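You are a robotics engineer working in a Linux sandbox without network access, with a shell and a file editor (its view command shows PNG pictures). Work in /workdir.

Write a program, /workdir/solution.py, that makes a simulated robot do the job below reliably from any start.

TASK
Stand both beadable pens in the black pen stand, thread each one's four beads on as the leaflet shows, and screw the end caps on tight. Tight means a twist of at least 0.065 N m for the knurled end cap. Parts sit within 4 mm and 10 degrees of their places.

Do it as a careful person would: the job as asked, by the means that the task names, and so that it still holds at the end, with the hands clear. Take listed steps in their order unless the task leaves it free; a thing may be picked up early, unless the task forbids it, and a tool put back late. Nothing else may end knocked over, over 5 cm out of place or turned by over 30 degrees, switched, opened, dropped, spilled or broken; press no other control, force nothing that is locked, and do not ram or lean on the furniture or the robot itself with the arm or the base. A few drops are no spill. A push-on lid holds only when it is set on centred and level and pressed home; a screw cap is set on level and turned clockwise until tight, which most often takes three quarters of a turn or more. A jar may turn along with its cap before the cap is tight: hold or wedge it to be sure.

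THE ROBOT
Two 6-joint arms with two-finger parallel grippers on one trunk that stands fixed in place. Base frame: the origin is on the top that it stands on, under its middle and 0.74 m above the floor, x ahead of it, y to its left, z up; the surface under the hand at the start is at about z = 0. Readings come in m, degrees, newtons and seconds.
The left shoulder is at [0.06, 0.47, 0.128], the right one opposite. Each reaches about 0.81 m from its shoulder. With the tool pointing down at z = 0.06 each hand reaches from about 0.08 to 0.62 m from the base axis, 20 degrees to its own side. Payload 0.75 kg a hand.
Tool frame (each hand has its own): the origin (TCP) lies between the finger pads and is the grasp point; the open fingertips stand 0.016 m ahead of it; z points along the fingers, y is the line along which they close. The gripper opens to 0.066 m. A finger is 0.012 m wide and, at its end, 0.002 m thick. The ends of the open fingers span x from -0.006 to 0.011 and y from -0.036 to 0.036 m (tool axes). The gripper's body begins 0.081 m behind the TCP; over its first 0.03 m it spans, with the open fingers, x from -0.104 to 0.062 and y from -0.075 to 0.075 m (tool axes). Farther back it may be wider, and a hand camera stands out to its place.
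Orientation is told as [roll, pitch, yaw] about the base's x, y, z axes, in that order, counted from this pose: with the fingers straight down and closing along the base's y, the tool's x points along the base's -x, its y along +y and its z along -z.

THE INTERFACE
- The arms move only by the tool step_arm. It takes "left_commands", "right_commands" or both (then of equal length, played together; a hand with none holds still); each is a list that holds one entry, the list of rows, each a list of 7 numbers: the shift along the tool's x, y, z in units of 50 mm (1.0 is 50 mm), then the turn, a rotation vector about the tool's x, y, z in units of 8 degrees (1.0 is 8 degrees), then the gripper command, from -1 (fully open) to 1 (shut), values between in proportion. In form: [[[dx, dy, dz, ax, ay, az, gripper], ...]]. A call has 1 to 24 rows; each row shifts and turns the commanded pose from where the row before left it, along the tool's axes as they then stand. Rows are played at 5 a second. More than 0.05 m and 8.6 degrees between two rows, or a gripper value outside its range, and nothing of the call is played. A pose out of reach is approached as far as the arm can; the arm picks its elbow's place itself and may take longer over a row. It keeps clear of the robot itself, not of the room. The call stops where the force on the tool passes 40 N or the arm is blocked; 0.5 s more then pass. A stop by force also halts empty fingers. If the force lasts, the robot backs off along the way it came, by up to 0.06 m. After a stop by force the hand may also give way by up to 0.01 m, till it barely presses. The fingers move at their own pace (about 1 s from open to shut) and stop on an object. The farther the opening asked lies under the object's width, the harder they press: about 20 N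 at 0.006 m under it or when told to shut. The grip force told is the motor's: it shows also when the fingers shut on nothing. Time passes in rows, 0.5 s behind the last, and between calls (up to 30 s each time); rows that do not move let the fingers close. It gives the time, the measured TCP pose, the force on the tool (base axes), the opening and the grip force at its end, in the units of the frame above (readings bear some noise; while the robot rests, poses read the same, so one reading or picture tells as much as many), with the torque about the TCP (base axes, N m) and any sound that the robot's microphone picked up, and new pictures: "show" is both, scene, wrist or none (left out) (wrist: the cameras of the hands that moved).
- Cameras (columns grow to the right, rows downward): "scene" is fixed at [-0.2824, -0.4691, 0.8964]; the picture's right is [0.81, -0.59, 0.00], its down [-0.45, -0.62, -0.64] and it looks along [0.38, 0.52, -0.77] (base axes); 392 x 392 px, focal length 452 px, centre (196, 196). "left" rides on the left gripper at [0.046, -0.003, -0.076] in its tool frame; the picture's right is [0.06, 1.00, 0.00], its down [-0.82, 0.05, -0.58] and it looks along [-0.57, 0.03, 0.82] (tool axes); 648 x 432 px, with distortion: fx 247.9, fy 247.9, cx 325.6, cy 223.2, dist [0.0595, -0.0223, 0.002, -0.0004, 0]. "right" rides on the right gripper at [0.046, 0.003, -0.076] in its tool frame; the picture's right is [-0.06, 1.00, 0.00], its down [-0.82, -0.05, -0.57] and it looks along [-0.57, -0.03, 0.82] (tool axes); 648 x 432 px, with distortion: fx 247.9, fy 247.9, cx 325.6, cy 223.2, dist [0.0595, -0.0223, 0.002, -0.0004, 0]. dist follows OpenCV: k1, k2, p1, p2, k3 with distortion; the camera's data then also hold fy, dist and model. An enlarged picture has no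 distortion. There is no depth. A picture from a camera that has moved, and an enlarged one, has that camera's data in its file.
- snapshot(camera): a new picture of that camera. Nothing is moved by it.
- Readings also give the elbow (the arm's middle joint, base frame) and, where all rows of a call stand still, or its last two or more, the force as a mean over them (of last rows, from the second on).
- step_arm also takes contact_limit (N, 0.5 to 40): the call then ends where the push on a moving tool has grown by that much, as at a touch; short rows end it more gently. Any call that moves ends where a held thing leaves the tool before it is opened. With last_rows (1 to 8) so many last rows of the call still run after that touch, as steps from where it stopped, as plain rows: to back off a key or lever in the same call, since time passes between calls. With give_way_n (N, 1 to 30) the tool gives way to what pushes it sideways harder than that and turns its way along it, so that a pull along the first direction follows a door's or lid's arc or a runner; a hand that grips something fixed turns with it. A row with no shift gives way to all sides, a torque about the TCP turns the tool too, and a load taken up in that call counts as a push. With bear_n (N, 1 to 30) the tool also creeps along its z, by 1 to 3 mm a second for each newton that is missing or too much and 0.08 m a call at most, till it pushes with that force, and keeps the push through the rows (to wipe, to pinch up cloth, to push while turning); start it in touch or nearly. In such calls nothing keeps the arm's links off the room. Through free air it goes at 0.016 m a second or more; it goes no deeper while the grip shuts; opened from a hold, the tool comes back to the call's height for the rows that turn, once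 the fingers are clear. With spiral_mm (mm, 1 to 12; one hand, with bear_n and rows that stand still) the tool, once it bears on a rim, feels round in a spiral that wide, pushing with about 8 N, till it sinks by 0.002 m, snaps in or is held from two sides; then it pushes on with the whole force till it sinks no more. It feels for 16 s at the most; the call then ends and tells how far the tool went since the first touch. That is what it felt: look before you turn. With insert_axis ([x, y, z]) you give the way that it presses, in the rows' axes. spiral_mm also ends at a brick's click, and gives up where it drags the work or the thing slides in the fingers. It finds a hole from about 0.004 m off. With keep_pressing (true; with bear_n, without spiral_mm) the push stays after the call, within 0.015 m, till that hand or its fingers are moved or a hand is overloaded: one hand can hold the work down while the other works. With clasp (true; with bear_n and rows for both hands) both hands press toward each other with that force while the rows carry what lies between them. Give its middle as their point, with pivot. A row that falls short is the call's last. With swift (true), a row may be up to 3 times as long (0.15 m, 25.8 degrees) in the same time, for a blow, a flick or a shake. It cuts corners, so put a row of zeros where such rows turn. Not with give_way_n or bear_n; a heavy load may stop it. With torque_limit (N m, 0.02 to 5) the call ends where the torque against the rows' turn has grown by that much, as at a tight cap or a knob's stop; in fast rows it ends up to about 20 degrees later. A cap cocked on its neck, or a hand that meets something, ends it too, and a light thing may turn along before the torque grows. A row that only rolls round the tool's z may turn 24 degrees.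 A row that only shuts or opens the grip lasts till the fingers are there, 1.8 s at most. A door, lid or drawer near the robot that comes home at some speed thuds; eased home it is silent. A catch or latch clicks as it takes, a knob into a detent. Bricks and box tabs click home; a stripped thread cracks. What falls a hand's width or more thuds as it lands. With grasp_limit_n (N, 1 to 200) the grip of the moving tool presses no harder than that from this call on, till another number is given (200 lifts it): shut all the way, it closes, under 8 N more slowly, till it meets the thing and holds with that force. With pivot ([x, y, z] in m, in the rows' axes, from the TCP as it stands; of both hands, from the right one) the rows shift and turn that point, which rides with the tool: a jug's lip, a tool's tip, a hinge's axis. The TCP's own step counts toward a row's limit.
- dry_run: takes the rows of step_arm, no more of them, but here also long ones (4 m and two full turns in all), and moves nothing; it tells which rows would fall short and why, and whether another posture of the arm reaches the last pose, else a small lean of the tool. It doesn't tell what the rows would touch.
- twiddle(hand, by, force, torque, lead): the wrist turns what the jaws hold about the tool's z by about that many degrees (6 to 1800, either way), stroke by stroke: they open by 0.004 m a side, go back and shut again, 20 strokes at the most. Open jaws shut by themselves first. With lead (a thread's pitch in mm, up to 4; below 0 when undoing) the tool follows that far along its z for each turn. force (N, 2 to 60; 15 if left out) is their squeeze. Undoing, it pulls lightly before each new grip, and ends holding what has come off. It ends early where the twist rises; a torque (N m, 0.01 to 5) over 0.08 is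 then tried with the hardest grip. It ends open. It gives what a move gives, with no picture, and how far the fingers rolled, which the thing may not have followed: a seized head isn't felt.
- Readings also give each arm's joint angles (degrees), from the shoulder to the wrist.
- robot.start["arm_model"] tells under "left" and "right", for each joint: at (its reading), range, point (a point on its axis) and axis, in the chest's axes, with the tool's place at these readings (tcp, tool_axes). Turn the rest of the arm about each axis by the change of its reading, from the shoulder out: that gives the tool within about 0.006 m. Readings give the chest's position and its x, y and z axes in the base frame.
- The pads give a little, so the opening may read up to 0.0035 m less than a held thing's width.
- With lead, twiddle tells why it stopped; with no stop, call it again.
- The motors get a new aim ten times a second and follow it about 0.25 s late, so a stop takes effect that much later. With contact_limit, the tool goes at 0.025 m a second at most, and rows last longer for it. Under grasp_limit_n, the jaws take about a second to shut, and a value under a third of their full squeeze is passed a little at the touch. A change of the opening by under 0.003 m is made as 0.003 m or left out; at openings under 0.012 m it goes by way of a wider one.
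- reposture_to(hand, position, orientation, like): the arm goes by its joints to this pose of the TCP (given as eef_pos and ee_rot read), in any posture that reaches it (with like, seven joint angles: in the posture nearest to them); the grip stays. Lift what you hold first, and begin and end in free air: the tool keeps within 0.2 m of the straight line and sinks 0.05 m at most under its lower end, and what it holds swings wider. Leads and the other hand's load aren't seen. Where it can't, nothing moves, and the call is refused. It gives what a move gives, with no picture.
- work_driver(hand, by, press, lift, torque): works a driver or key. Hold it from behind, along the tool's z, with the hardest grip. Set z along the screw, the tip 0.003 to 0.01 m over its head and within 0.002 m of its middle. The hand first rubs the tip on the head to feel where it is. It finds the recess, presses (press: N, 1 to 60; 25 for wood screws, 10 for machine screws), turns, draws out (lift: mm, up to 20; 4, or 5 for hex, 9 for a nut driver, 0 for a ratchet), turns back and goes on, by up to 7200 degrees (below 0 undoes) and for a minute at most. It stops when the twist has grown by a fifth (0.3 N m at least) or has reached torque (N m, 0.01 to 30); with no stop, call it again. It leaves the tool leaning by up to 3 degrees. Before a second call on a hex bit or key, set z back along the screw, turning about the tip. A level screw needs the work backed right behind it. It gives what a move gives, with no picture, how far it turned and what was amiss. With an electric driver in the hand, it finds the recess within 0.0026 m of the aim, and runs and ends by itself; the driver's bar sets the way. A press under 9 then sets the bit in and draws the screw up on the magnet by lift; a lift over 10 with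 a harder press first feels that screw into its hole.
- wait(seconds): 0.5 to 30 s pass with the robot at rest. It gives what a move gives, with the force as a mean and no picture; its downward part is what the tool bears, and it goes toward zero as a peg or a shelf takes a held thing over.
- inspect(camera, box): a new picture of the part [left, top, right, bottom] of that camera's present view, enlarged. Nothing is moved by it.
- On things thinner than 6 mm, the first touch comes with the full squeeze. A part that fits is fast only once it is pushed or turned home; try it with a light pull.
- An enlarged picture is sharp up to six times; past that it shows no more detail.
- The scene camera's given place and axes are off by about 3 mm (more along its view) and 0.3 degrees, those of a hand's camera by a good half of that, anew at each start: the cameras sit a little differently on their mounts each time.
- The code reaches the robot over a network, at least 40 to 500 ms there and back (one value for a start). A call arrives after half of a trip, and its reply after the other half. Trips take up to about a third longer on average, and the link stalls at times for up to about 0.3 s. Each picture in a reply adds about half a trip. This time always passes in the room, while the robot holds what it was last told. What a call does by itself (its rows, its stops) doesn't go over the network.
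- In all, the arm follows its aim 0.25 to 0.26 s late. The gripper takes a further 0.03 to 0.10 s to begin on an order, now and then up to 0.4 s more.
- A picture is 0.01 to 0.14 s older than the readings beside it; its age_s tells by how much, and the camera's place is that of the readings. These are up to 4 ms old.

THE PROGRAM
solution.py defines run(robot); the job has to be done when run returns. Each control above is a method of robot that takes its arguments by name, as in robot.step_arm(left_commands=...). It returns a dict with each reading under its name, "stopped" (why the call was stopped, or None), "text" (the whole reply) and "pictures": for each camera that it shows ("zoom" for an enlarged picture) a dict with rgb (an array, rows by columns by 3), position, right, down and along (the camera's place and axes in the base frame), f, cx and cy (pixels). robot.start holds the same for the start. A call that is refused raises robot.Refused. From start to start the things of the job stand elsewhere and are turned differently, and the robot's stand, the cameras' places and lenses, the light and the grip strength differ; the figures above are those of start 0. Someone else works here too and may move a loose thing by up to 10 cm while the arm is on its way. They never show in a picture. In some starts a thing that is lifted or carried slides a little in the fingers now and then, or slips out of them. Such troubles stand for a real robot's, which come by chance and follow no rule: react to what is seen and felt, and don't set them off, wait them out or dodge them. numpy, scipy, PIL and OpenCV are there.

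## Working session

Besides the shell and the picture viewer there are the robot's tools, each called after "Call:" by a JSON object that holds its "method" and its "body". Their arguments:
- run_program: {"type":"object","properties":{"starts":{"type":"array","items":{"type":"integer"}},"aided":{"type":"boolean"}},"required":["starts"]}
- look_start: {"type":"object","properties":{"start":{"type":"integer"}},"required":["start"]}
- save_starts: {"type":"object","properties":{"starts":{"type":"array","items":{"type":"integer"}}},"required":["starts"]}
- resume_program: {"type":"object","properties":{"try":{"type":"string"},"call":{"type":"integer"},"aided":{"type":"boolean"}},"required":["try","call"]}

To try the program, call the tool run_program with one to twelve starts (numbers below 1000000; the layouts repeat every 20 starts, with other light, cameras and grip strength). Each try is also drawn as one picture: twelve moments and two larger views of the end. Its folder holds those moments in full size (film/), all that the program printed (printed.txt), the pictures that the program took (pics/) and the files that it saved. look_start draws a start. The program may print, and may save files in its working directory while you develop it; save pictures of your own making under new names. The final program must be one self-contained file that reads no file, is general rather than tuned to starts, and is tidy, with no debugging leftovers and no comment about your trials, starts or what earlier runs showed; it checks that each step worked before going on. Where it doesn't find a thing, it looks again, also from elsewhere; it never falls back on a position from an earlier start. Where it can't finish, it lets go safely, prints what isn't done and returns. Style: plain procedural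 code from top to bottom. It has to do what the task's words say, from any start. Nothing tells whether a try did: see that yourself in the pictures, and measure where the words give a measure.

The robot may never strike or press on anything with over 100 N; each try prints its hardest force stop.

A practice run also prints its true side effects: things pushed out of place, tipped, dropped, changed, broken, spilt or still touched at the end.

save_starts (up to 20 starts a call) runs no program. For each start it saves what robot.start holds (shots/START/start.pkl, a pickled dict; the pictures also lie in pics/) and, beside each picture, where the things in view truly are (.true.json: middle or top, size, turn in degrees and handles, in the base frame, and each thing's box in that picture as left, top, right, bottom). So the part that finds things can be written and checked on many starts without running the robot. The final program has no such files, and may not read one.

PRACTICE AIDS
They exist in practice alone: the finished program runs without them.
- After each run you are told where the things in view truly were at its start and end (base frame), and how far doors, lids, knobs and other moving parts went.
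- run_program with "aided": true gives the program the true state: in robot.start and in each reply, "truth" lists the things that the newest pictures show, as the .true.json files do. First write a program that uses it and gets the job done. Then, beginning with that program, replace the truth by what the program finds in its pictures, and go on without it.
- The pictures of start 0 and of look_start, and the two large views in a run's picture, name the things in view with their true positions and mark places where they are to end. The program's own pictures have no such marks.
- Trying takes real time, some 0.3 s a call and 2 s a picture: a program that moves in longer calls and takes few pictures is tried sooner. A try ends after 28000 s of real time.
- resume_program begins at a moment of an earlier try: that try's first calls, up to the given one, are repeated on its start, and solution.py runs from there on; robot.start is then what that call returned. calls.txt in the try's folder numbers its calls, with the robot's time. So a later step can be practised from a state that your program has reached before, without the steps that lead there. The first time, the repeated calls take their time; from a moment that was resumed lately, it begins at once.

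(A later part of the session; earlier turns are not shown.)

Call:
{"method": "run_program", "body": {"starts": [6,10,11,9,1,7,2,15,16,17,18,19], "aided": true}}

```text
start 6: the program ran to its end; ended at 1720 s after 1308 calls; force stops 0; side effects: none; picture: runs/027_start6/film.png
truly, at the start (base frame, m): black pen stand middle [0.221, -0.011, 0.024], turned -87.0 degrees; pink beadable pen middle [0.258, 0.185, 0.078], turned -90.0 degrees; purple round bead middle [0.116, -0.245, 0.014], turned -79.0 degrees; gold spacer bead middle [0.237, 0.222, 0.01], turned -164.0 degrees; white faceted bead middle [0.13, -0.153, 0.013], turned 34.0 degrees; red round bead middle [0.203, 0.202, 0.014], turned -21.0 degrees; teal beadable pen middle [0.258, -0.195, 0.078], turned -90.0 degrees; blue round bead middle [0.165, 0.192, 0.014], turned 94.0 degrees; yellow faceted bead middle [0.189, 0.274, 0.007], turned 106.0 degrees; green round bead middle [0.272, -0.149, 0.014], turned -35.0 degrees; knurled end cap middle [0.231, 0.094, 0.007], turned 3.0 degrees; knurled end cap middle [0.101, -0.214, 0.007], turned -178.0 degrees; beaded pens leaflet middle [0.432, -0.111, 0.133], turned -93.0 degrees; bead board middle [0.2, 0.185, 0.025], turned -90.0 degrees; bead board middle [0.2, -0.195, 0.025], turned -90.0 degrees; pink t-shirt middle [0.462, -0.461, 0.026], its own corners (two of the hem, then the upper outer ends) [[0.48, -0.468, 0.001], [0.446, -0.41, 0.001], [0.424, -0.374, 0.005], [0.529, -0.534, 0.001]], the middle of its top edge [0.461, -0.346, 0.001], 24% lying open
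truly, at the end (base frame, m): black pen stand middle [0.221, -0.011, 0.024], turned -87.0 degrees; pink beadable pen middle [0.219, 0.029, 0.076], turned -177.0 degrees; white faceted bead middle [0.219, 0.029, 0.112], turned -98.0 degrees; red round bead middle [0.219, 0.029, 0.127], turned 8.0 degrees; teal beadable pen middle [0.224, -0.051, 0.076], turned -90.0 degrees; green round bead middle [0.224, -0.052, 0.127], turned -93.0 degrees; knurled end cap middle [0.123, 0.0, 0.007], turned -91.0 degrees; knurled end cap middle [0.224, -0.051, 0.142], turned -139.0 degrees; pink t-shirt middle [0.462, -0.461, 0.026], its own corners (two of the hem, then the upper outer ends) [[0.48, -0.468, 0.001], [0.446, -0.41, 0.001], [0.424, -0.374, 0.005], [0.529, -0.534, 0.001]], the middle of its top edge [0.461, -0.346, 0.001], 24% lying open; bead board middle [0.199, -0.195, 0.025], turned -90.0 degrees; bead board middle [0.205, 0.187, 0.025], turned -90.0 degrees
Not done: the job stopped at the step 'cap' for the pink pen.

start 10: the program ran to its end; ended at 898 s after 598 calls; force stops 0; side effects: pen left board tipped; picture: runs/027_start10/film.png
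truly, at the start (base frame, m): black pen stand middle [0.246, -0.069, 0.024], turned 112.0 degrees; pink beadable pen middle [0.258, 0.135, 0.078], turned -90.0 degrees; purple round bead middle [0.303, -0.279, 0.008], turned 24.0 degrees; white faceted bead middle [0.127, -0.218, 0.013], turned 93.0 degrees; red round bead middle [0.234, 0.094, 0.014], turned 177.0 degrees; teal beadable pen middle [0.258, -0.245, 0.078], turned -90.0 degrees; blue round bead middle [0.173, 0.045, 0.008], turned -6.0 degrees; yellow faceted bead middle [0.193, 0.103, 0.013], turned -158.0 degrees; silver spacer bead middle [0.138, -0.277, 0.01], turned 1.0 degrees; green round bead middle [0.221, -0.187, 0.014], turned 179.0 degrees; knurled end cap middle [0.289, 0.122, 0.013], turned -172.0 degrees; knurled end cap middle [0.122, -0.337, 0.007], turned 179.0 degrees; pink t-shirt middle [0.462, -0.511, 0.026], its own corners (two of the hem, then the upper outer ends) [[0.48, -0.518, 0.001], [0.446, -0.46, 0.001], [0.424, -0.424, 0.005], [0.529, -0.584, 0.001]], the middle of its top edge [0.461, -0.396, 0.001], 24% lying open; bead board middle [0.2, -0.245, 0.025], turned -90.0 degrees; beaded pens leaflet middle [0.443, -0.163, 0.133], turned -90.0 degrees; folded teal t-shirt middle [0.397, 0.828, 0.031], turned -90.0 degrees
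truly, at the end (base frame, m): black pen stand middle [0.246, -0.069, 0.024], turned 112.0 degrees; pink beadable pen middle [0.231, -0.032, 0.076], turned -158.0 degrees; purple round bead middle [0.23, -0.032, 0.089], turned -146.0 degrees; gold spacer bead middle [0.293, 0.075, 0.004], turned -44.0 degrees; white faceted bead middle [0.126, -0.218, 0.013], turned 93.0 degrees; red round bead middle [0.537, 0.174, 0.008], turned 104.0 degrees; teal beadable pen middle [0.261, -0.106, 0.076], turned -68.0 degrees; blue round bead middle [0.261, -0.106, 0.089], turned -53.0 degrees; yellow faceted bead middle [0.368, 0.004, 0.073], turned -9.0 degrees; silver spacer bead middle [0.137, -0.277, 0.01], turned 1.0 degrees; green round bead middle [0.22, -0.187, 0.014], turned 179.0 degrees; knurled end cap middle [0.323, 0.089, 0.007], turned -34.0 degrees; knurled end cap middle [0.122, -0.337, 0.007], turned 179.0 degrees; pink t-shirt middle [0.462, -0.511, 0.026], its own corners (two of the hem, then the upper outer ends) [[0.48, -0.518, 0.001], [0.446, -0.46, 0.001], [0.423, -0.426, 0.007], [0.529, -0.584, 0.001]], the middle of its top edge [0.459, -0.407, 0.004], 23% lying open; bead board middle [0.199, -0.245, 0.025], turned -90.0 degrees; beaded pens leaflet middle [0.465, -0.186, 0.133], turned -94.0 degrees
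Not done: the job stopped at the step 'yellow' for the teal pen.

start 11: the program ran to its end; ended at 276 s after 163 calls; force stops 0; side effects: bead blue is still touched; picture: runs/027_start11/film.png
truly, at the start (base frame, m): black pen stand middle [0.214, -0.047, 0.024], turned -88.0 degrees; pink beadable pen middle [0.258, 0.135, 0.078], turned -90.0 degrees; purple round bead middle [0.194, -0.209, 0.014], turned -49.0 degrees; gold spacer bead middle [0.289, 0.108, 0.01], turned 5.0 degrees; white faceted bead middle [0.178, -0.247, 0.013], turned -147.0 degrees; red round bead middle [0.152, 0.186, 0.014], turned -138.0 degrees; teal beadable pen middle [0.258, -0.245, 0.078], turned -90.0 degrees; blue round bead middle [0.101, 0.12, 0.008], turned 11.0 degrees; yellow faceted bead middle [0.231, 0.098, 0.013], turned -58.0 degrees; silver spacer bead middle [0.297, -0.272, 0.004], turned -167.0 degrees; green round bead middle [0.15, -0.208, 0.014], turned 51.0 degrees; knurled end cap middle [0.193, 0.175, 0.013], turned -105.0 degrees; knurled end cap middle [0.14, -0.297, 0.013], turned -90.0 degrees; bead board middle [0.2, -0.245, 0.025], turned -90.0 degrees; folded teal t-shirt middle [0.397, 0.828, 0.031], turned -90.0 degrees; folded purple t-shirt middle [0.404, 0.829, 0.01], turned -91.0 degrees
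truly, at the end (base frame, m): black pen stand middle [0.214, -0.047, 0.024], turned -88.0 degrees; pink beadable pen middle [0.213, -0.007, 0.076], turned -179.0 degrees; purple round bead middle [0.194, -0.21, 0.014], turned -49.0 degrees; white faceted bead middle [0.177, -0.248, 0.013], turned -148.0 degrees; red round bead middle [0.151, 0.187, 0.014], turned -138.0 degrees; teal beadable pen middle [0.215, -0.088, 0.076], turned -178.0 degrees; blue round bead middle [0.253, -0.473, 0.294], turned 154.0 degrees; yellow faceted bead middle [0.231, 0.099, 0.013], turned -58.0 degrees; silver spacer bead middle [0.297, -0.272, 0.004], turned -167.0 degrees; green round bead middle [0.15, -0.209, 0.014], turned 51.0 degrees; knurled end cap middle [0.193, 0.176, 0.013], turned -105.0 degrees; knurled end cap middle [0.139, -0.298, 0.013], turned -90.0 degrees; pink t-shirt middle [0.462, -0.511, 0.026], its own corners (two of the hem, then the upper outer ends) [[0.48, -0.518, 0.001], [0.446, -0.46, 0.001], [0.424, -0.424, 0.005], [0.529, -0.584, 0.001]], the middle of its top edge [0.461, -0.396, 0.001], 24% lying open; bead board middle [0.199, -0.246, 0.025], turned -90.0 degrees; bead board middle [0.2, 0.136, 0.025], turned -90.0 degrees
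Not done: the job stopped at the step 'blue' for the teal pen.

start 9: the program ran to its end; ended at 1110 s after 827 calls; force stops 0; side effects: none; picture: runs/027_start9/film.png
truly, at the start (base frame, m): black pen stand middle [0.177, 0.004, 0.024], turned -99.0 degrees; pink beadable pen middle [0.208, 0.185, 0.078], turned -90.0 degrees; red round bead middle [0.13, 0.26, 0.014], turned -173.0 degrees; teal beadable pen middle [0.208, -0.195, 0.078], turned -90.0 degrees; pink t-shirt middle [0.412, -0.461, 0.026], its own corners (two of the hem, then the upper outer ends) [[0.43, -0.468, 0.001], [0.396, -0.41, 0.001], [0.374, -0.374, 0.005], [0.479, -0.534, 0.001]], the middle of its top edge [0.411, -0.346, 0.001], 24% lying open; bead board middle [0.15, -0.195, 0.025], turned -90.0 degrees; bead board middle [0.15, 0.185, 0.025], turned -90.0 degrees
truly, at the end (base frame, m): black pen stand middle [0.177, 0.004, 0.024], turned -99.0 degrees; pink beadable pen middle [0.183, 0.043, 0.076], turned 169.0 degrees; purple round bead middle [0.184, 0.044, 0.089], turned 77.0 degrees; gold spacer bead middle [0.183, 0.044, 0.101], turned -119.0 degrees; white faceted bead middle [0.183, 0.044, 0.112], turned -137.0 degrees; red round bead middle [0.184, 0.044, 0.127], turned -160.0 degrees; teal beadable pen middle [0.17, -0.036, 0.076], turned -103.0 degrees; knurled end cap middle [0.183, 0.043, 0.142], turned -66.0 degrees; pink t-shirt middle [0.412, -0.461, 0.026], its own corners (two of the hem, then the upper outer ends) [[0.43, -0.468, 0.001], [0.396, -0.41, 0.001], [0.374, -0.374, 0.005], [0.479, -0.534, 0.001]], the middle of its top edge [0.411, -0.346, 0.001], 24% lying open; bead board middle [0.149, -0.197, 0.025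], turned -90.0 degrees; bead board middle [0.15, 0.186, 0.025], turned -90.0 degrees
Both pens are beaded and their caps are tight.

start 1: the program ran to its end; ended at 996 s after 810 calls; force stops 0; side effects: none; picture: runs/027_start1/film.png
truly, at the start (base frame, m): black pen stand middle [0.248, -0.017, 0.024], turned 94.0 degrees; pink beadable pen middle [0.258, 0.185, 0.078], turned -90.0 degrees; purple round bead middle [0.156, -0.298, 0.008], turned 25.0 degrees; gold spacer bead middle [0.101, 0.202, 0.004], turned -1.0 degrees; red round bead middle [0.23, 0.237, 0.014], turned -86.0 degrees; teal beadable pen middle [0.258, -0.195, 0.078], turned -90.0 degrees; blue round bead middle [0.185, 0.254, 0.014], turned -121.0 degrees; yellow faceted bead middle [0.141, 0.261, 0.013], turned 75.0 degrees; silver spacer bead middle [0.299, -0.123, 0.004], turned 13.0 degrees; green round bead middle [0.264, -0.257, 0.014], turned 162.0 degrees; knurled end cap middle [0.159, 0.171, 0.013], turned 10.0 degrees; beaded pens leaflet middle [0.461, -0.016, 0.133], turned -94.0 degrees; bead board middle [0.2, 0.185, 0.025], turned -90.0 degrees; bead board middle [0.2, -0.195, 0.025], turned -90.0 degrees; pink t-shirt middle [0.462, -0.461, 0.026], its own corners (two of the hem, then the upper outer ends) [[0.48, -0.468, 0.001], [0.446, -0.41, 0.001], [0.424, -0.374, 0.005], [0.529, -0.534, 0.001]], the middle of its top edge [0.461, -0.346, 0.001], 24% lying open
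truly, at the end (base frame, m): black pen stand middle [0.248, -0.017, 0.024], turned 94.0 degrees; pink beadable pen middle [0.245, 0.023, 0.076], turned 2.0 degrees; purple round bead middle [0.245, 0.023, 0.089], turned -44.0 degrees; gold spacer bead middle [0.245, 0.023, 0.101], turned -86.0 degrees; white faceted bead middle [0.245, 0.023, 0.112], turned -87.0 degrees; red round bead middle [0.245, 0.023, 0.127], turned 92.0 degrees; teal beadable pen middle [0.251, -0.057, 0.076], turned -180.0 degrees; blue round bead middle [0.251, -0.057, 0.089], turned 138.0 degrees; yellow faceted bead middle [0.251, -0.057, 0.104], turned 84.0 degrees; silver spacer bead middle [0.251, -0.057, 0.115], turned -105.0 degrees; green round bead middle [0.251, -0.057, 0.127], turned 164.0 degrees; knurled end cap middle [0.245, 0.023, 0.142], turned 5.0 degrees; knurled end cap middle [0.251, -0.057, 0.142], turned 44.0 degrees; pink t-shirt middle [0.462, -0.461, 0.026], its own corners (two of the hem, then the upper outer ends) [[0.48, -0.468, 0.001], [0.446, -0.41, 0.001], [0.424, -0.374, 0.005], [0.529, -0.534, 0.001]], the middle of its top edge [0.461, -0.346, 0.001], 24% lying open; bead board middle [0.201, 0.186, 0.025], turned -90.0 degrees; bead board middle [0.2, -0.195, 0.025], turned -90.0 degrees
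Both pens are beaded and their caps are tight.

start 7: the program ran to its end; ended at 872 s after 688 calls; force stops 0; side effects: none; picture: runs/027_start7/film.png
truly, at the start (base frame, m): black pen stand middle [0.157, 0.002, 0.024], turned -88.0 degrees; pink beadable pen middle [0.208, 0.185, 0.078], turned -90.0 degrees; purple round bead middle [0.083, -0.319, 0.008], turned -4.0 degrees; white faceted bead middle [0.17, -0.123, 0.013], turned -90.0 degrees; red round bead middle [0.082, 0.25, 0.014], turned 128.0 degrees; teal beadable pen middle [0.208, -0.195, 0.078], turned -90.0 degrees; blue round bead middle [0.267, 0.197, 0.008], turned 156.0 degrees; yellow faceted bead middle [0.073, 0.17, 0.013], turned -166.0 degrees; silver spacer bead middle [0.234, -0.137, 0.01], turned -42.0 degrees; green round bead middle [0.198, -0.295, 0.008], turned 85.0 degrees; knurled end cap middle [0.25, 0.099, 0.007], turned 167.0 degrees; knurled end cap middle [0.098, -0.19, 0.013], turned 98.0 degrees; pink t-shirt middle [0.412, -0.461, 0.026], its own corners (two of the hem, then the upper outer ends) [[0.43, -0.468, 0.001], [0.396, -0.41, 0.001], [0.374, -0.374, 0.005], [0.479, -0.534, 0.001]], the middle of its top edge [0.411, -0.346, 0.001], 24% lying open; bead board middle [0.15, -0.195, 0.025], turned -90.0 degrees; beaded pens leaflet middle [0.429, -0.057, 0.133], turned -89.0 degrees; bead board middle [0.15, 0.185, 0.025], turned -90.0 degrees
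truly, at the end (base frame, m): black pen stand middle [0.157, 0.002, 0.024], turned -88.0 degrees; pink beadable pen middle [0.156, 0.042, 0.076], turned -179.0 degrees; purple round bead middle [0.156, 0.042, 0.089], turned -66.0 degrees; gold spacer bead middle [0.156, 0.042, 0.101], turned 20.0 degrees; white faceted bead middle [0.156, 0.042, 0.112], turned -178.0 degrees; red round bead middle [0.156, 0.042, 0.127], turned 133.0 degrees; teal beadable pen middle [0.159, -0.038, 0.076], turned -91.0 degrees; blue round bead middle [0.159, -0.038, 0.089], turned -14.0 degrees; yellow faceted bead middle [0.159, -0.038, 0.104], turned 90.0 degrees; green round bead middle [0.159, -0.038, 0.127], turned -3.0 degrees; knurled end cap middle [0.159, -0.038, 0.142], turned 117.0 degrees; knurled end cap middle [0.156, 0.042, 0.142], turned 140.0 degrees; pink t-shirt middle [0.412, -0.461, 0.026], its own corners (two of the hem, then the upper outer ends) [[0.43, -0.468, 0.001], [0.396, -0.41, 0.001], [0.374, -0.374, 0.005], [0.479, -0.534, 0.001]], the middle of its top edge [0.411, -0.346, 0.001], 24% lying open; bead board middle [0.148, -0.192, 0.025], turned -92.0 degrees; bead board middle [0.148, 0.186, 0.025], turned -90.0 degrees
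Both pens are beaded and their caps are tight.

start 2: the program ran to its end; ended at 945 s after 728 calls; force stops 0; side effects: none; picture: runs/027_start2/film.png
truly, at the start (base frame, m): black pen stand middle [0.218, -0.021, 0.024], turned -91.0 degrees; pink beadable pen middle [0.258, 0.185, 0.078], turned -90.0 degrees; purple round bead middle [0.14, -0.143, 0.014], turned -90.0 degrees; gold spacer bead middle [0.183, 0.273, 0.004], turned 146.0 degrees; white faceted bead middle [0.244, -0.125, 0.013], turned -125.0 degrees; red round bead middle [0.257, 0.235, 0.014], turned -162.0 degrees; teal beadable pen middle [0.258, -0.195, 0.078], turned -90.0 degrees; blue round bead middle [0.253, 0.096, 0.008], turned -111.0 degrees; yellow faceted bead middle [0.323, 0.184, 0.007], turned 114.0 degrees; silver spacer bead middle [0.25, -0.253, 0.01], turned 79.0 degrees; green round bead middle [0.182, -0.205, 0.014], turned -115.0 degrees; knurled end cap middle [0.226, 0.175, 0.013], turned 100.0 degrees; knurled end cap middle [0.195, -0.264, 0.013], turned 22.0 degrees; beaded pens leaflet middle [0.466, 0.079, 0.133], turned -94.0 degrees; bead board middle [0.2, 0.185, 0.025], turned -90.0 degrees; bead board middle [0.2, -0.195, 0.025], turned -90.0 degrees
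truly, at the end (base frame, m): black pen stand middle [0.218, -0.021, 0.024], turned -91.0 degrees; pink beadable pen middle [0.219, 0.019, 0.076], turned 177.0 degrees; purple round bead middle [0.219, 0.019, 0.089], turned 57.0 degrees; gold spacer bead middle [0.219, 0.019, 0.101], turned 167.0 degrees; white faceted bead middle [0.219, 0.019, 0.112], turned 140.0 degrees; red round bead middle [0.219, 0.019, 0.127], turned -144.0 degrees; teal beadable pen middle [0.218, -0.061, 0.076], turned -94.0 degrees; blue round bead middle [0.218, -0.061, 0.089], turned -146.0 degrees; yellow faceted bead middle [0.218, -0.061, 0.104], turned 2.0 degrees; silver spacer bead middle [0.218, -0.061, 0.115], turned 165.0 degrees; knurled end cap middle [0.219, 0.019, 0.142], turned -6.0 degrees; knurled end cap middle [0.218, -0.061, 0.142], turned -11.0 degrees; pink t-shirt middle [0.462, -0.461, 0.026], its own corners (two of the hem, then the upper outer ends) [[0.48, -0.468, 0.001], [0.446, -0.41, 0.001], [0.424, -0.374, 0.005], [0.529, -0.534, 0.001]], the middle of its top edge [0.462, -0.346, 0.001], 24% lying open; bead board middle [0.2, -0.199, 0.025], turned -90.0 degrees; bead board middle [0.199, 0.186, 0.025], turned -90.0 degrees
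Both pens are beaded and their caps are tight.

start 15: the program ran to its end; ended at 949 s after 736 calls; force stops 0; side effects: none; picture: runs/027_start15/film.png
truly, at the start (base frame, m): black pen stand middle [0.3, 0.01, 0.024], turned -88.0 degrees; pink beadable pen middle [0.358, 0.185, 0.078], turned -90.0 degrees; purple round bead middle [0.343, -0.243, 0.014], turned 148.0 degrees; gold spacer bead middle [0.395, 0.131, 0.007], turned -42.0 degrees; white faceted bead middle [0.289, -0.151, 0.013], turned -111.0 degrees; red round bead middle [0.327, 0.131, 0.014], turned 58.0 degrees; teal beadable pen middle [0.358, -0.195, 0.078], turned -90.0 degrees; blue round bead middle [0.309, 0.168, 0.014], turned -176.0 degrees; yellow faceted bead middle [0.195, 0.266, 0.007], turned 20.0 degrees; silver spacer bead middle [0.204, -0.241, 0.007], turned -21.0 degrees; green round bead middle [0.379, -0.127, 0.014], turned -179.0 degrees; knurled end cap middle [0.258, 0.139, 0.013], turned 45.0 degrees; knurled end cap middle [0.194, -0.165, 0.007], turned 83.0 degrees; bead board middle [0.3, 0.185, 0.025], turned -90.0 degrees; bead board middle [0.3, -0.195, 0.025], turned -90.0 degrees; beaded pens leaflet middle [0.56, -0.104, 0.133], turned -103.0 degrees
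truly, at the end (base frame, m): black pen stand middle [0.3, 0.01, 0.024], turned -88.0 degrees; pink beadable pen middle [0.298, 0.05, 0.076], turned 178.0 degrees; purple round bead middle [0.299, 0.05, 0.089], turned 60.0 degrees; gold spacer bead middle [0.299, 0.05, 0.101], turned -178.0 degrees; white faceted bead middle [0.299, 0.05, 0.112], turned 141.0 degrees; red round bead middle [0.299, 0.05, 0.127], turned -99.0 degrees; teal beadable pen middle [0.301, -0.03, 0.076], turned -92.0 degrees; blue round bead middle [0.301, -0.03, 0.089], turned 32.0 degrees; yellow faceted bead middle [0.3, -0.03, 0.104], turned 130.0 degrees; silver spacer bead middle [0.3, -0.03, 0.115], turned -148.0 degrees; green round bead middle [0.301, -0.03, 0.127], turned -42.0 degrees; knurled end cap middle [0.298, 0.05, 0.142], turned -138.0 degrees; knurled end cap middle [0.301, -0.03, 0.142], turned -66.0 degrees; bead board middle [0.3, -0.195, 0.025], turned -90.0 degrees; pink t-shirt middle [0.562, -0.461, 0.026], its own corners (two of the hem, then the upper outer ends) [[0.58, -0.468, 0.001], [0.546, -0.41, 0.001], [0.524, -0.374, 0.005], [0.629, -0.534, 0.001]], the middle of its top edge [0.562, -0.346, 0.001], 24% lying open; bead board middle [0.298, 0.187, 0.025], turned -90.0 degrees
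Both pens are beaded and their caps are tight.

start 16: the program ran to its end; ended at 969 s after 739 calls; force stops 0; side effects: none; picture: runs/027_start16/film.png
truly, at the start (base frame, m): black pen stand middle [0.228, -0.112, 0.024], turned -84.0 degrees; pink beadable pen middle [0.258, 0.085, 0.078], turned -90.0 degrees; purple round bead middle [0.269, -0.358, 0.014], turned -38.0 degrees; gold spacer bead middle [0.244, 0.047, 0.01], turned 48.0 degrees; white faceted bead middle [0.081, -0.336, 0.007], turned -74.0 degrees; red round bead middle [0.25, -0.013, 0.008], turned -15.0 degrees; teal beadable pen middle [0.258, -0.295, 0.078], turned -90.0 degrees; blue round bead middle [0.236, 0.146, 0.014], turned 69.0 degrees; yellow faceted bead middle [0.29, 0.177, 0.008], turned 155.0 degrees; silver spacer bead middle [0.241, -0.261, 0.01], turned 3.0 degrees; green round bead middle [0.222, -0.297, 0.014], turned -159.0 degrees; knurled end cap middle [0.207, 0.016, 0.013], turned -79.0 degrees; knurled end cap middle [0.158, -0.294, 0.013], turned -91.0 degrees; pink t-shirt middle [0.462, -0.561, 0.026], its own corners (two of the hem, then the upper outer ends) [[0.48, -0.568, 0.001], [0.446, -0.51, 0.001], [0.424, -0.474, 0.005], [0.529, -0.634, 0.001]], the middle of its top edge [0.462, -0.446, 0.001], 24% lying open; bead board middle [0.2, -0.295, 0.025], turned -90.0 degrees; folded teal t-shirt middle [0.396, 0.778, 0.031], turned -89.0 degrees
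truly, at the end (base frame, m): black pen stand middle [0.228, -0.112, 0.024], turned -84.0 degrees; pink beadable pen middle [0.224, -0.072, 0.076], turned 93.0 degrees; purple round bead middle [0.224, -0.073, 0.089], turned -1.0 degrees; gold spacer bead middle [0.224, -0.073, 0.101], turned 43.0 degrees; white faceted bead middle [0.224, -0.073, 0.112], turned -36.0 degrees; red round bead middle [0.224, -0.073, 0.127], turned 97.0 degrees; teal beadable pen middle [0.233, -0.152, 0.076], turned 2.0 degrees; blue round bead middle [0.232, -0.152, 0.089], turned -94.0 degrees; yellow faceted bead middle [0.232, -0.152, 0.104], turned 37.0 degrees; green round bead middle [0.232, -0.152, 0.127], turned 76.0 degrees; knurled end cap middle [0.224, -0.072, 0.142], turned -128.0 degrees; knurled end cap middle [0.233, -0.152, 0.142], turned 96.0 degrees; bead board middle [0.2, -0.295, 0.025], turned -90.0 degrees; pink t-shirt middle [0.462, -0.561, 0.026], its own corners (two of the hem, then the upper outer ends) [[0.48, -0.568, 0.001], [0.446, -0.51, 0.001], [0.424, -0.474, 0.005], [0.529, -0.634, 0.001]], the middle of its top edge [0.462, -0.446, 0.001], 24% lying open; folded teal t-shirt middle [0.396, 0.778, 0.031], turned -89.0 degrees
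Both pens are beaded and their caps are tight.

start 17: the program ran to its end; ended at 1503 s after 1052 calls; force stops 0; side effects: none; picture: runs/027_start17/film.png
truly, at the start (base frame, m): black pen stand middle [0.232, 0.002, 0.024], turned -76.0 degrees; pink beadable pen middle [0.258, 0.185, 0.078], turned -90.0 degrees; purple round bead middle [0.25, -0.244, 0.014], turned 176.0 degrees; gold spacer bead middle [0.219, 0.106, 0.01], turned -77.0 degrees; white faceted bead middle [0.177, -0.26, 0.013], turned -25.0 degrees; red round bead middle [0.33, 0.118, 0.008], turned -10.0 degrees; teal beadable pen middle [0.258, -0.195, 0.078], turned -90.0 degrees; blue round bead middle [0.175, 0.203, 0.014], turned 89.0 degrees; yellow faceted bead middle [0.283, 0.274, 0.007], turned -19.0 degrees; silver spacer bead middle [0.199, -0.223, 0.01], turned 47.0 degrees; green round bead middle [0.253, -0.145, 0.014], turned 37.0 degrees; knurled end cap middle [0.092, -0.251, 0.007], turned 91.0 degrees; bead board middle [0.2, -0.195, 0.025], turned -90.0 degrees; pink t-shirt middle [0.462, -0.461, 0.026], its own corners (two of the hem, then the upper outer ends) [[0.48, -0.468, 0.001], [0.446, -0.41, 0.001], [0.424, -0.374, 0.005], [0.529, -0.534, 0.001]], the middle of its top edge [0.462, -0.346, 0.001], 24% lying open; beaded pens leaflet middle [0.475, -0.067, 0.133], turned -102.0 degrees; bead board middle [0.2, 0.185, 0.025], turned -90.0 degrees
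truly, at the end (base frame, m): black pen stand middle [0.232, 0.001, 0.024], turned -77.0 degrees; pink beadable pen middle [0.223, 0.04, 0.076], turned -167.0 degrees; purple round bead middle [0.223, 0.04, 0.089], turned 140.0 degrees; gold spacer bead middle [0.223, 0.04, 0.101], turned 147.0 degrees; white faceted bead middle [0.223, 0.04, 0.112], turned -97.0 degrees; red round bead middle [0.223, 0.04, 0.127], turned 177.0 degrees; teal beadable pen middle [0.241, -0.038, 0.076], turned -77.0 degrees; blue round bead middle [0.241, -0.038, 0.089], turned -50.0 degrees; green round bead middle [0.24, -0.038, 0.127], turned -146.0 degrees; knurled end cap middle [0.241, -0.038, 0.142], turned 36.0 degrees; knurled end cap middle [0.223, 0.04, 0.142], turned -27.0 degrees; pink t-shirt middle [0.462, -0.461, 0.026], its own corners (two of the hem, then the upper outer ends) [[0.48, -0.468, 0.001], [0.446, -0.41, 0.001], [0.424, -0.374, 0.005], [0.529, -0.534, 0.001]], the middle of its top edge [0.462, -0.346, 0.001], 24% lying open; bead board middle [0.2, 0.186, 0.025], turned -90.0 degrees; bead board middle [0.244, -0.174, 0.025], turned -86.0 degrees
Both pens are beaded and their caps are tight.

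start 18: the program ran to its end; ended at 404 s after 300 calls; force stops 0; side effects: none; picture: runs/027_start18/film.png
truly, at the start (base frame, m): black pen stand middle [0.128, -0.018, 0.024], turned -81.0 degrees; pink beadable pen middle [0.158, 0.185, 0.078], turned -90.0 degrees; red round bead middle [0.169, 0.063, 0.008], turned -164.0 degrees; teal beadable pen middle [0.158, -0.195, 0.078], turned -90.0 degrees; blue round bead middle [0.084, 0.277, 0.008], turned -135.0 degrees; yellow faceted bead middle [0.037, 0.227, 0.013], turned -27.0 degrees; pink t-shirt middle [0.362, -0.461, 0.026], its own corners (two of the hem, then the upper outer ends) [[0.38, -0.468, 0.001], [0.346, -0.41, 0.001], [0.324, -0.374, 0.005], [0.429, -0.534, 0.001]], the middle of its top edge [0.361, -0.346, 0.001], 24% lying open; bead board middle [0.1, -0.195, 0.025], turned -90.0 degrees; beaded pens leaflet middle [0.349, 0.098, 0.133], turned -89.0 degrees
truly, at the end (base frame, m): black pen stand middle [0.128, -0.018, 0.024], turned -81.0 degrees; pink beadable pen middle [0.122, 0.021, 0.076], turned -171.0 degrees; red round bead middle [0.169, 0.063, 0.008], turned -164.0 degrees; teal beadable pen middle [0.134, -0.058, 0.076], turned -81.0 degrees; blue round bead middle [-0.068, 0.225, 0.008], turned -158.0 degrees; yellow faceted bead middle [0.037, 0.228, 0.013], turned -27.0 degrees; pink t-shirt middle [0.362, -0.461, 0.026], its own corners (two of the hem, then the upper outer ends) [[0.38, -0.468, 0.001], [0.346, -0.41, 0.001], [0.324, -0.374, 0.005], [0.429, -0.534, 0.001]], the middle of its top edge [0.361, -0.346, 0.001], 24% lying open; bead board middle [0.1, -0.195, 0.025], turned -90.0 degrees; bead board middle [0.1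, 0.186, 0.025], turned -90.0 degrees; beaded pens leaflet middle [0.349, 0.098, 0.133], turned -89.0 degrees
Not done: the job stopped at the step 'blue' for the teal pen.

start 19: the program ran to its end; ended at 924 s after 682 calls; force stops 0; side effects: none; picture: runs/027_start19/film.png
truly, at the start (base frame, m): black pen stand middle [0.198, 0.012, 0.024], turned -89.0 degrees; pink beadable pen middle [0.258, 0.185, 0.078], turned -90.0 degrees; purple round bead middle [0.111, -0.263, 0.014], turned 159.0 degrees; gold spacer bead middle [0.384, 0.25, 0.004], turned -62.0 degrees; white faceted bead middle [0.226, -0.303, 0.007], turned 78.0 degrees; red round bead middle [0.177, 0.217, 0.014], turned 119.0 degrees; teal beadable pen middle [0.258, -0.195, 0.078], turned -90.0 degrees; blue round bead middle [0.174, 0.274, 0.008], turned 34.0 degrees; yellow faceted bead middle [0.299, 0.129, 0.008], turned -152.0 degrees; silver spacer bead middle [0.253, -0.145, 0.01], turned 176.0 degrees; green round bead middle [0.178, -0.165, 0.014], turned 50.0 degrees; knurled end cap middle [0.256, 0.147, 0.013], turned -44.0 degrees; knurled end cap middle [0.166, -0.26, 0.013], turned -157.0 degrees; beaded pens leaflet middle [0.48, -0.013, 0.133], turned -96.0 degrees; bead board middle [0.2, 0.185, 0.025], turned -90.0 degrees; bead board middle [0.2, -0.195, 0.025], turned -90.0 degrees
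truly, at the end (base frame, m): black pen stand middle [0.198, 0.012, 0.024], turned -89.0 degrees; pink beadable pen middle [0.198, 0.052, 0.076], turned -3.0 degrees; purple round bead middle [0.198, 0.052, 0.089], turned -77.0 degrees; gold spacer bead middle [0.197, 0.052, 0.101], turned 120.0 degrees; white faceted bead middle [0.197, 0.052, 0.112], turned -132.0 degrees; red round bead middle [0.197, 0.052, 0.127], turned 115.0 degrees; teal beadable pen middle [0.199, -0.028, 0.076], turned -91.0 degrees; yellow faceted bead middle [0.199, -0.028, 0.104], turned -134.0 degrees; green round bead middle [0.199, -0.028, 0.127], turned -177.0 degrees; knurled end cap middle [0.199, -0.028, 0.142], turned 156.0 degrees; knurled end cap middle [0.198, 0.052, 0.142], turned -48.0 degrees; pink t-shirt middle [0.462, -0.461, 0.026], its own corners (two of the hem, then the upper outer ends) [[0.48, -0.468, 0.001], [0.446, -0.41, 0.001], [0.424, -0.374, 0.005], [0.529, -0.534, 0.001]], the middle of its top edge [0.461, -0.346, 0.001], 24% lying open; bead board middle [0.2, -0.197, 0.025], turned -90.0 degrees; bead board middle [0.199, 0.185, 0.025], turned -90.0 degrees
Both pens are beaded and their caps are tight.
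```

```bash
cd /workdir/dev; python3 show.py 027_start11 -,spot,trim,lower,twist | cut -c1-170 | tail -22; echo; python3 show.py 027_start18 -,spot,trim,lower,twist | cut -c1-170 | sed -n '/step blue/,$p' | head -50
```

```text
181 c117 t190 load teal (3.8 -0.4 24.5) lean-0 skew1 w11.1
183 c117 t190 mount teal right yaw62 p-0 holds True
186 c119 t194 pen teal n=1 (214.6 -88.0 113.2) t0/az13 share 0.90 moved (-1.5 -0.3 1.0)
187 c119 t194 load teal (4.5 0.8 24.1) lean-0 skew1 w11.1
189 c120 t194 stand 0.00 0.94 (215.1 -45.2 -0.9)
231 c144 t226 pen teal n=3 (216.2 -86.1 47.6) t0/az15 share 0.85 moved (-0.2 -0.9 -0.4)
232 c144 t226 found pen teal guess (216.4 -85.2 48.0) t0/az0 -> (216.2 -86.1 47.6) t0/az15 roll 2 share 0.85 sunk True
234 c144 t226 step blue teal
239 c148 t236 examine blue (101.1 120.8 8.1) {'round': 57}
240 c148 t236 examined blue (102.1 120.2 8.5) t0/az-90 hole 0.83
241 c148 t236 grasp blue cost 2.20 right (96.0 118.6 20.4) yaw-165 p20 open 32
249 c155 t254 sight blue moved (-1.8 1.2 -1.7) t0/az-90->t1/az121 score 109 share 0.90 blue
258 c159 t260 closed blue False w16.8 (1.3 0.8 15.3) lean20 skew-0
261 c161 t261 sight blue moved (-0.2 1.2 1.1) t1/az111->t1/az92 score 98 share 0.99 blue
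262 c161 t261 load blue (1.6 -1.2 14.8) lean21 skew0 w16.8
264 c161 t261 mount blue right yaw-0 p21 holds True
266 c161 t261 mount blue right yaw135 p21 holds True
268 c161 t261 mount blue right yaw-30 p21 holds True
270 c161 t261 mount blue right yaw30 p21 holds True
271 c161 t261 set down blue cost 0.88 (117.2 -39.7 22.2) yaw-135 p20
272 c161 t261 set down blue cost 0.88 (117.2 -39.7 22.2) yaw-135 p20
cpu 37 pictures 61

242 c152 t206 step blue teal
247 c156 t215 examine blue (78.8 275.5 9.0) {'round': 16}
250 c158 t219 examine blue (78.7 276.2 9.5) {'round': 20}
253 c160 t224 examine blue (78.8 277.2 7.6) {'round': 18}
256 c162 t229 examine blue (78.6 276.1 7.5) {'round': 18}
259 c164 t233 examine blue (79.3 276.8 7.6) {'round': 18}
451 c274 t354 examine blue (79.5 275.2 9.0) {'round': 15}
454 c276 t357 examine blue (78.8 277.2 8.1) {'round': 16}
457 c278 t363 examine blue (78.4 276.2 7.4) {'round': 18}
461 c281 t373 examine blue (79.4 276.8 7.6) {'round': 18}
464 c283 t376 examine blue (79.2 275.4 8.0) {'round': 23}
465 c283 t376 examined blue (78.6 275.7 8.1) t71/az97 hole 0.80
466 c283 t376 grasp blue cost 5.60 left (79.0 272.7 18.1) yaw-83 p-0 open 32
470 c286 t382 sight blue moved (0.1 0.6 -0.2) t71/az97->t71/az97 score 80 share 0.91 blue
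481 c291 t387 closed blue False w15.9 (4.0 0.2 9.9) lean72 skew-1
484 c293 t389 sight blue moved (-0.8 -0.9 0.4) t71/az97->t71/az97 score 47 share 0.93 blue
485 c293 t389 load blue (3.2 -0.9 9.5) lean72 skew0 w15.9
487 c293 t389 mount blue left None holds True
488 c293 t389 set down blue cost 5.70 (-72.3 52.5 15.0) yaw-165 p40
489 c293 t389 set down blue cost 2.49 (-56.3 212.0 15.0) yaw-30 p40
cpu 89 pictures 161
```

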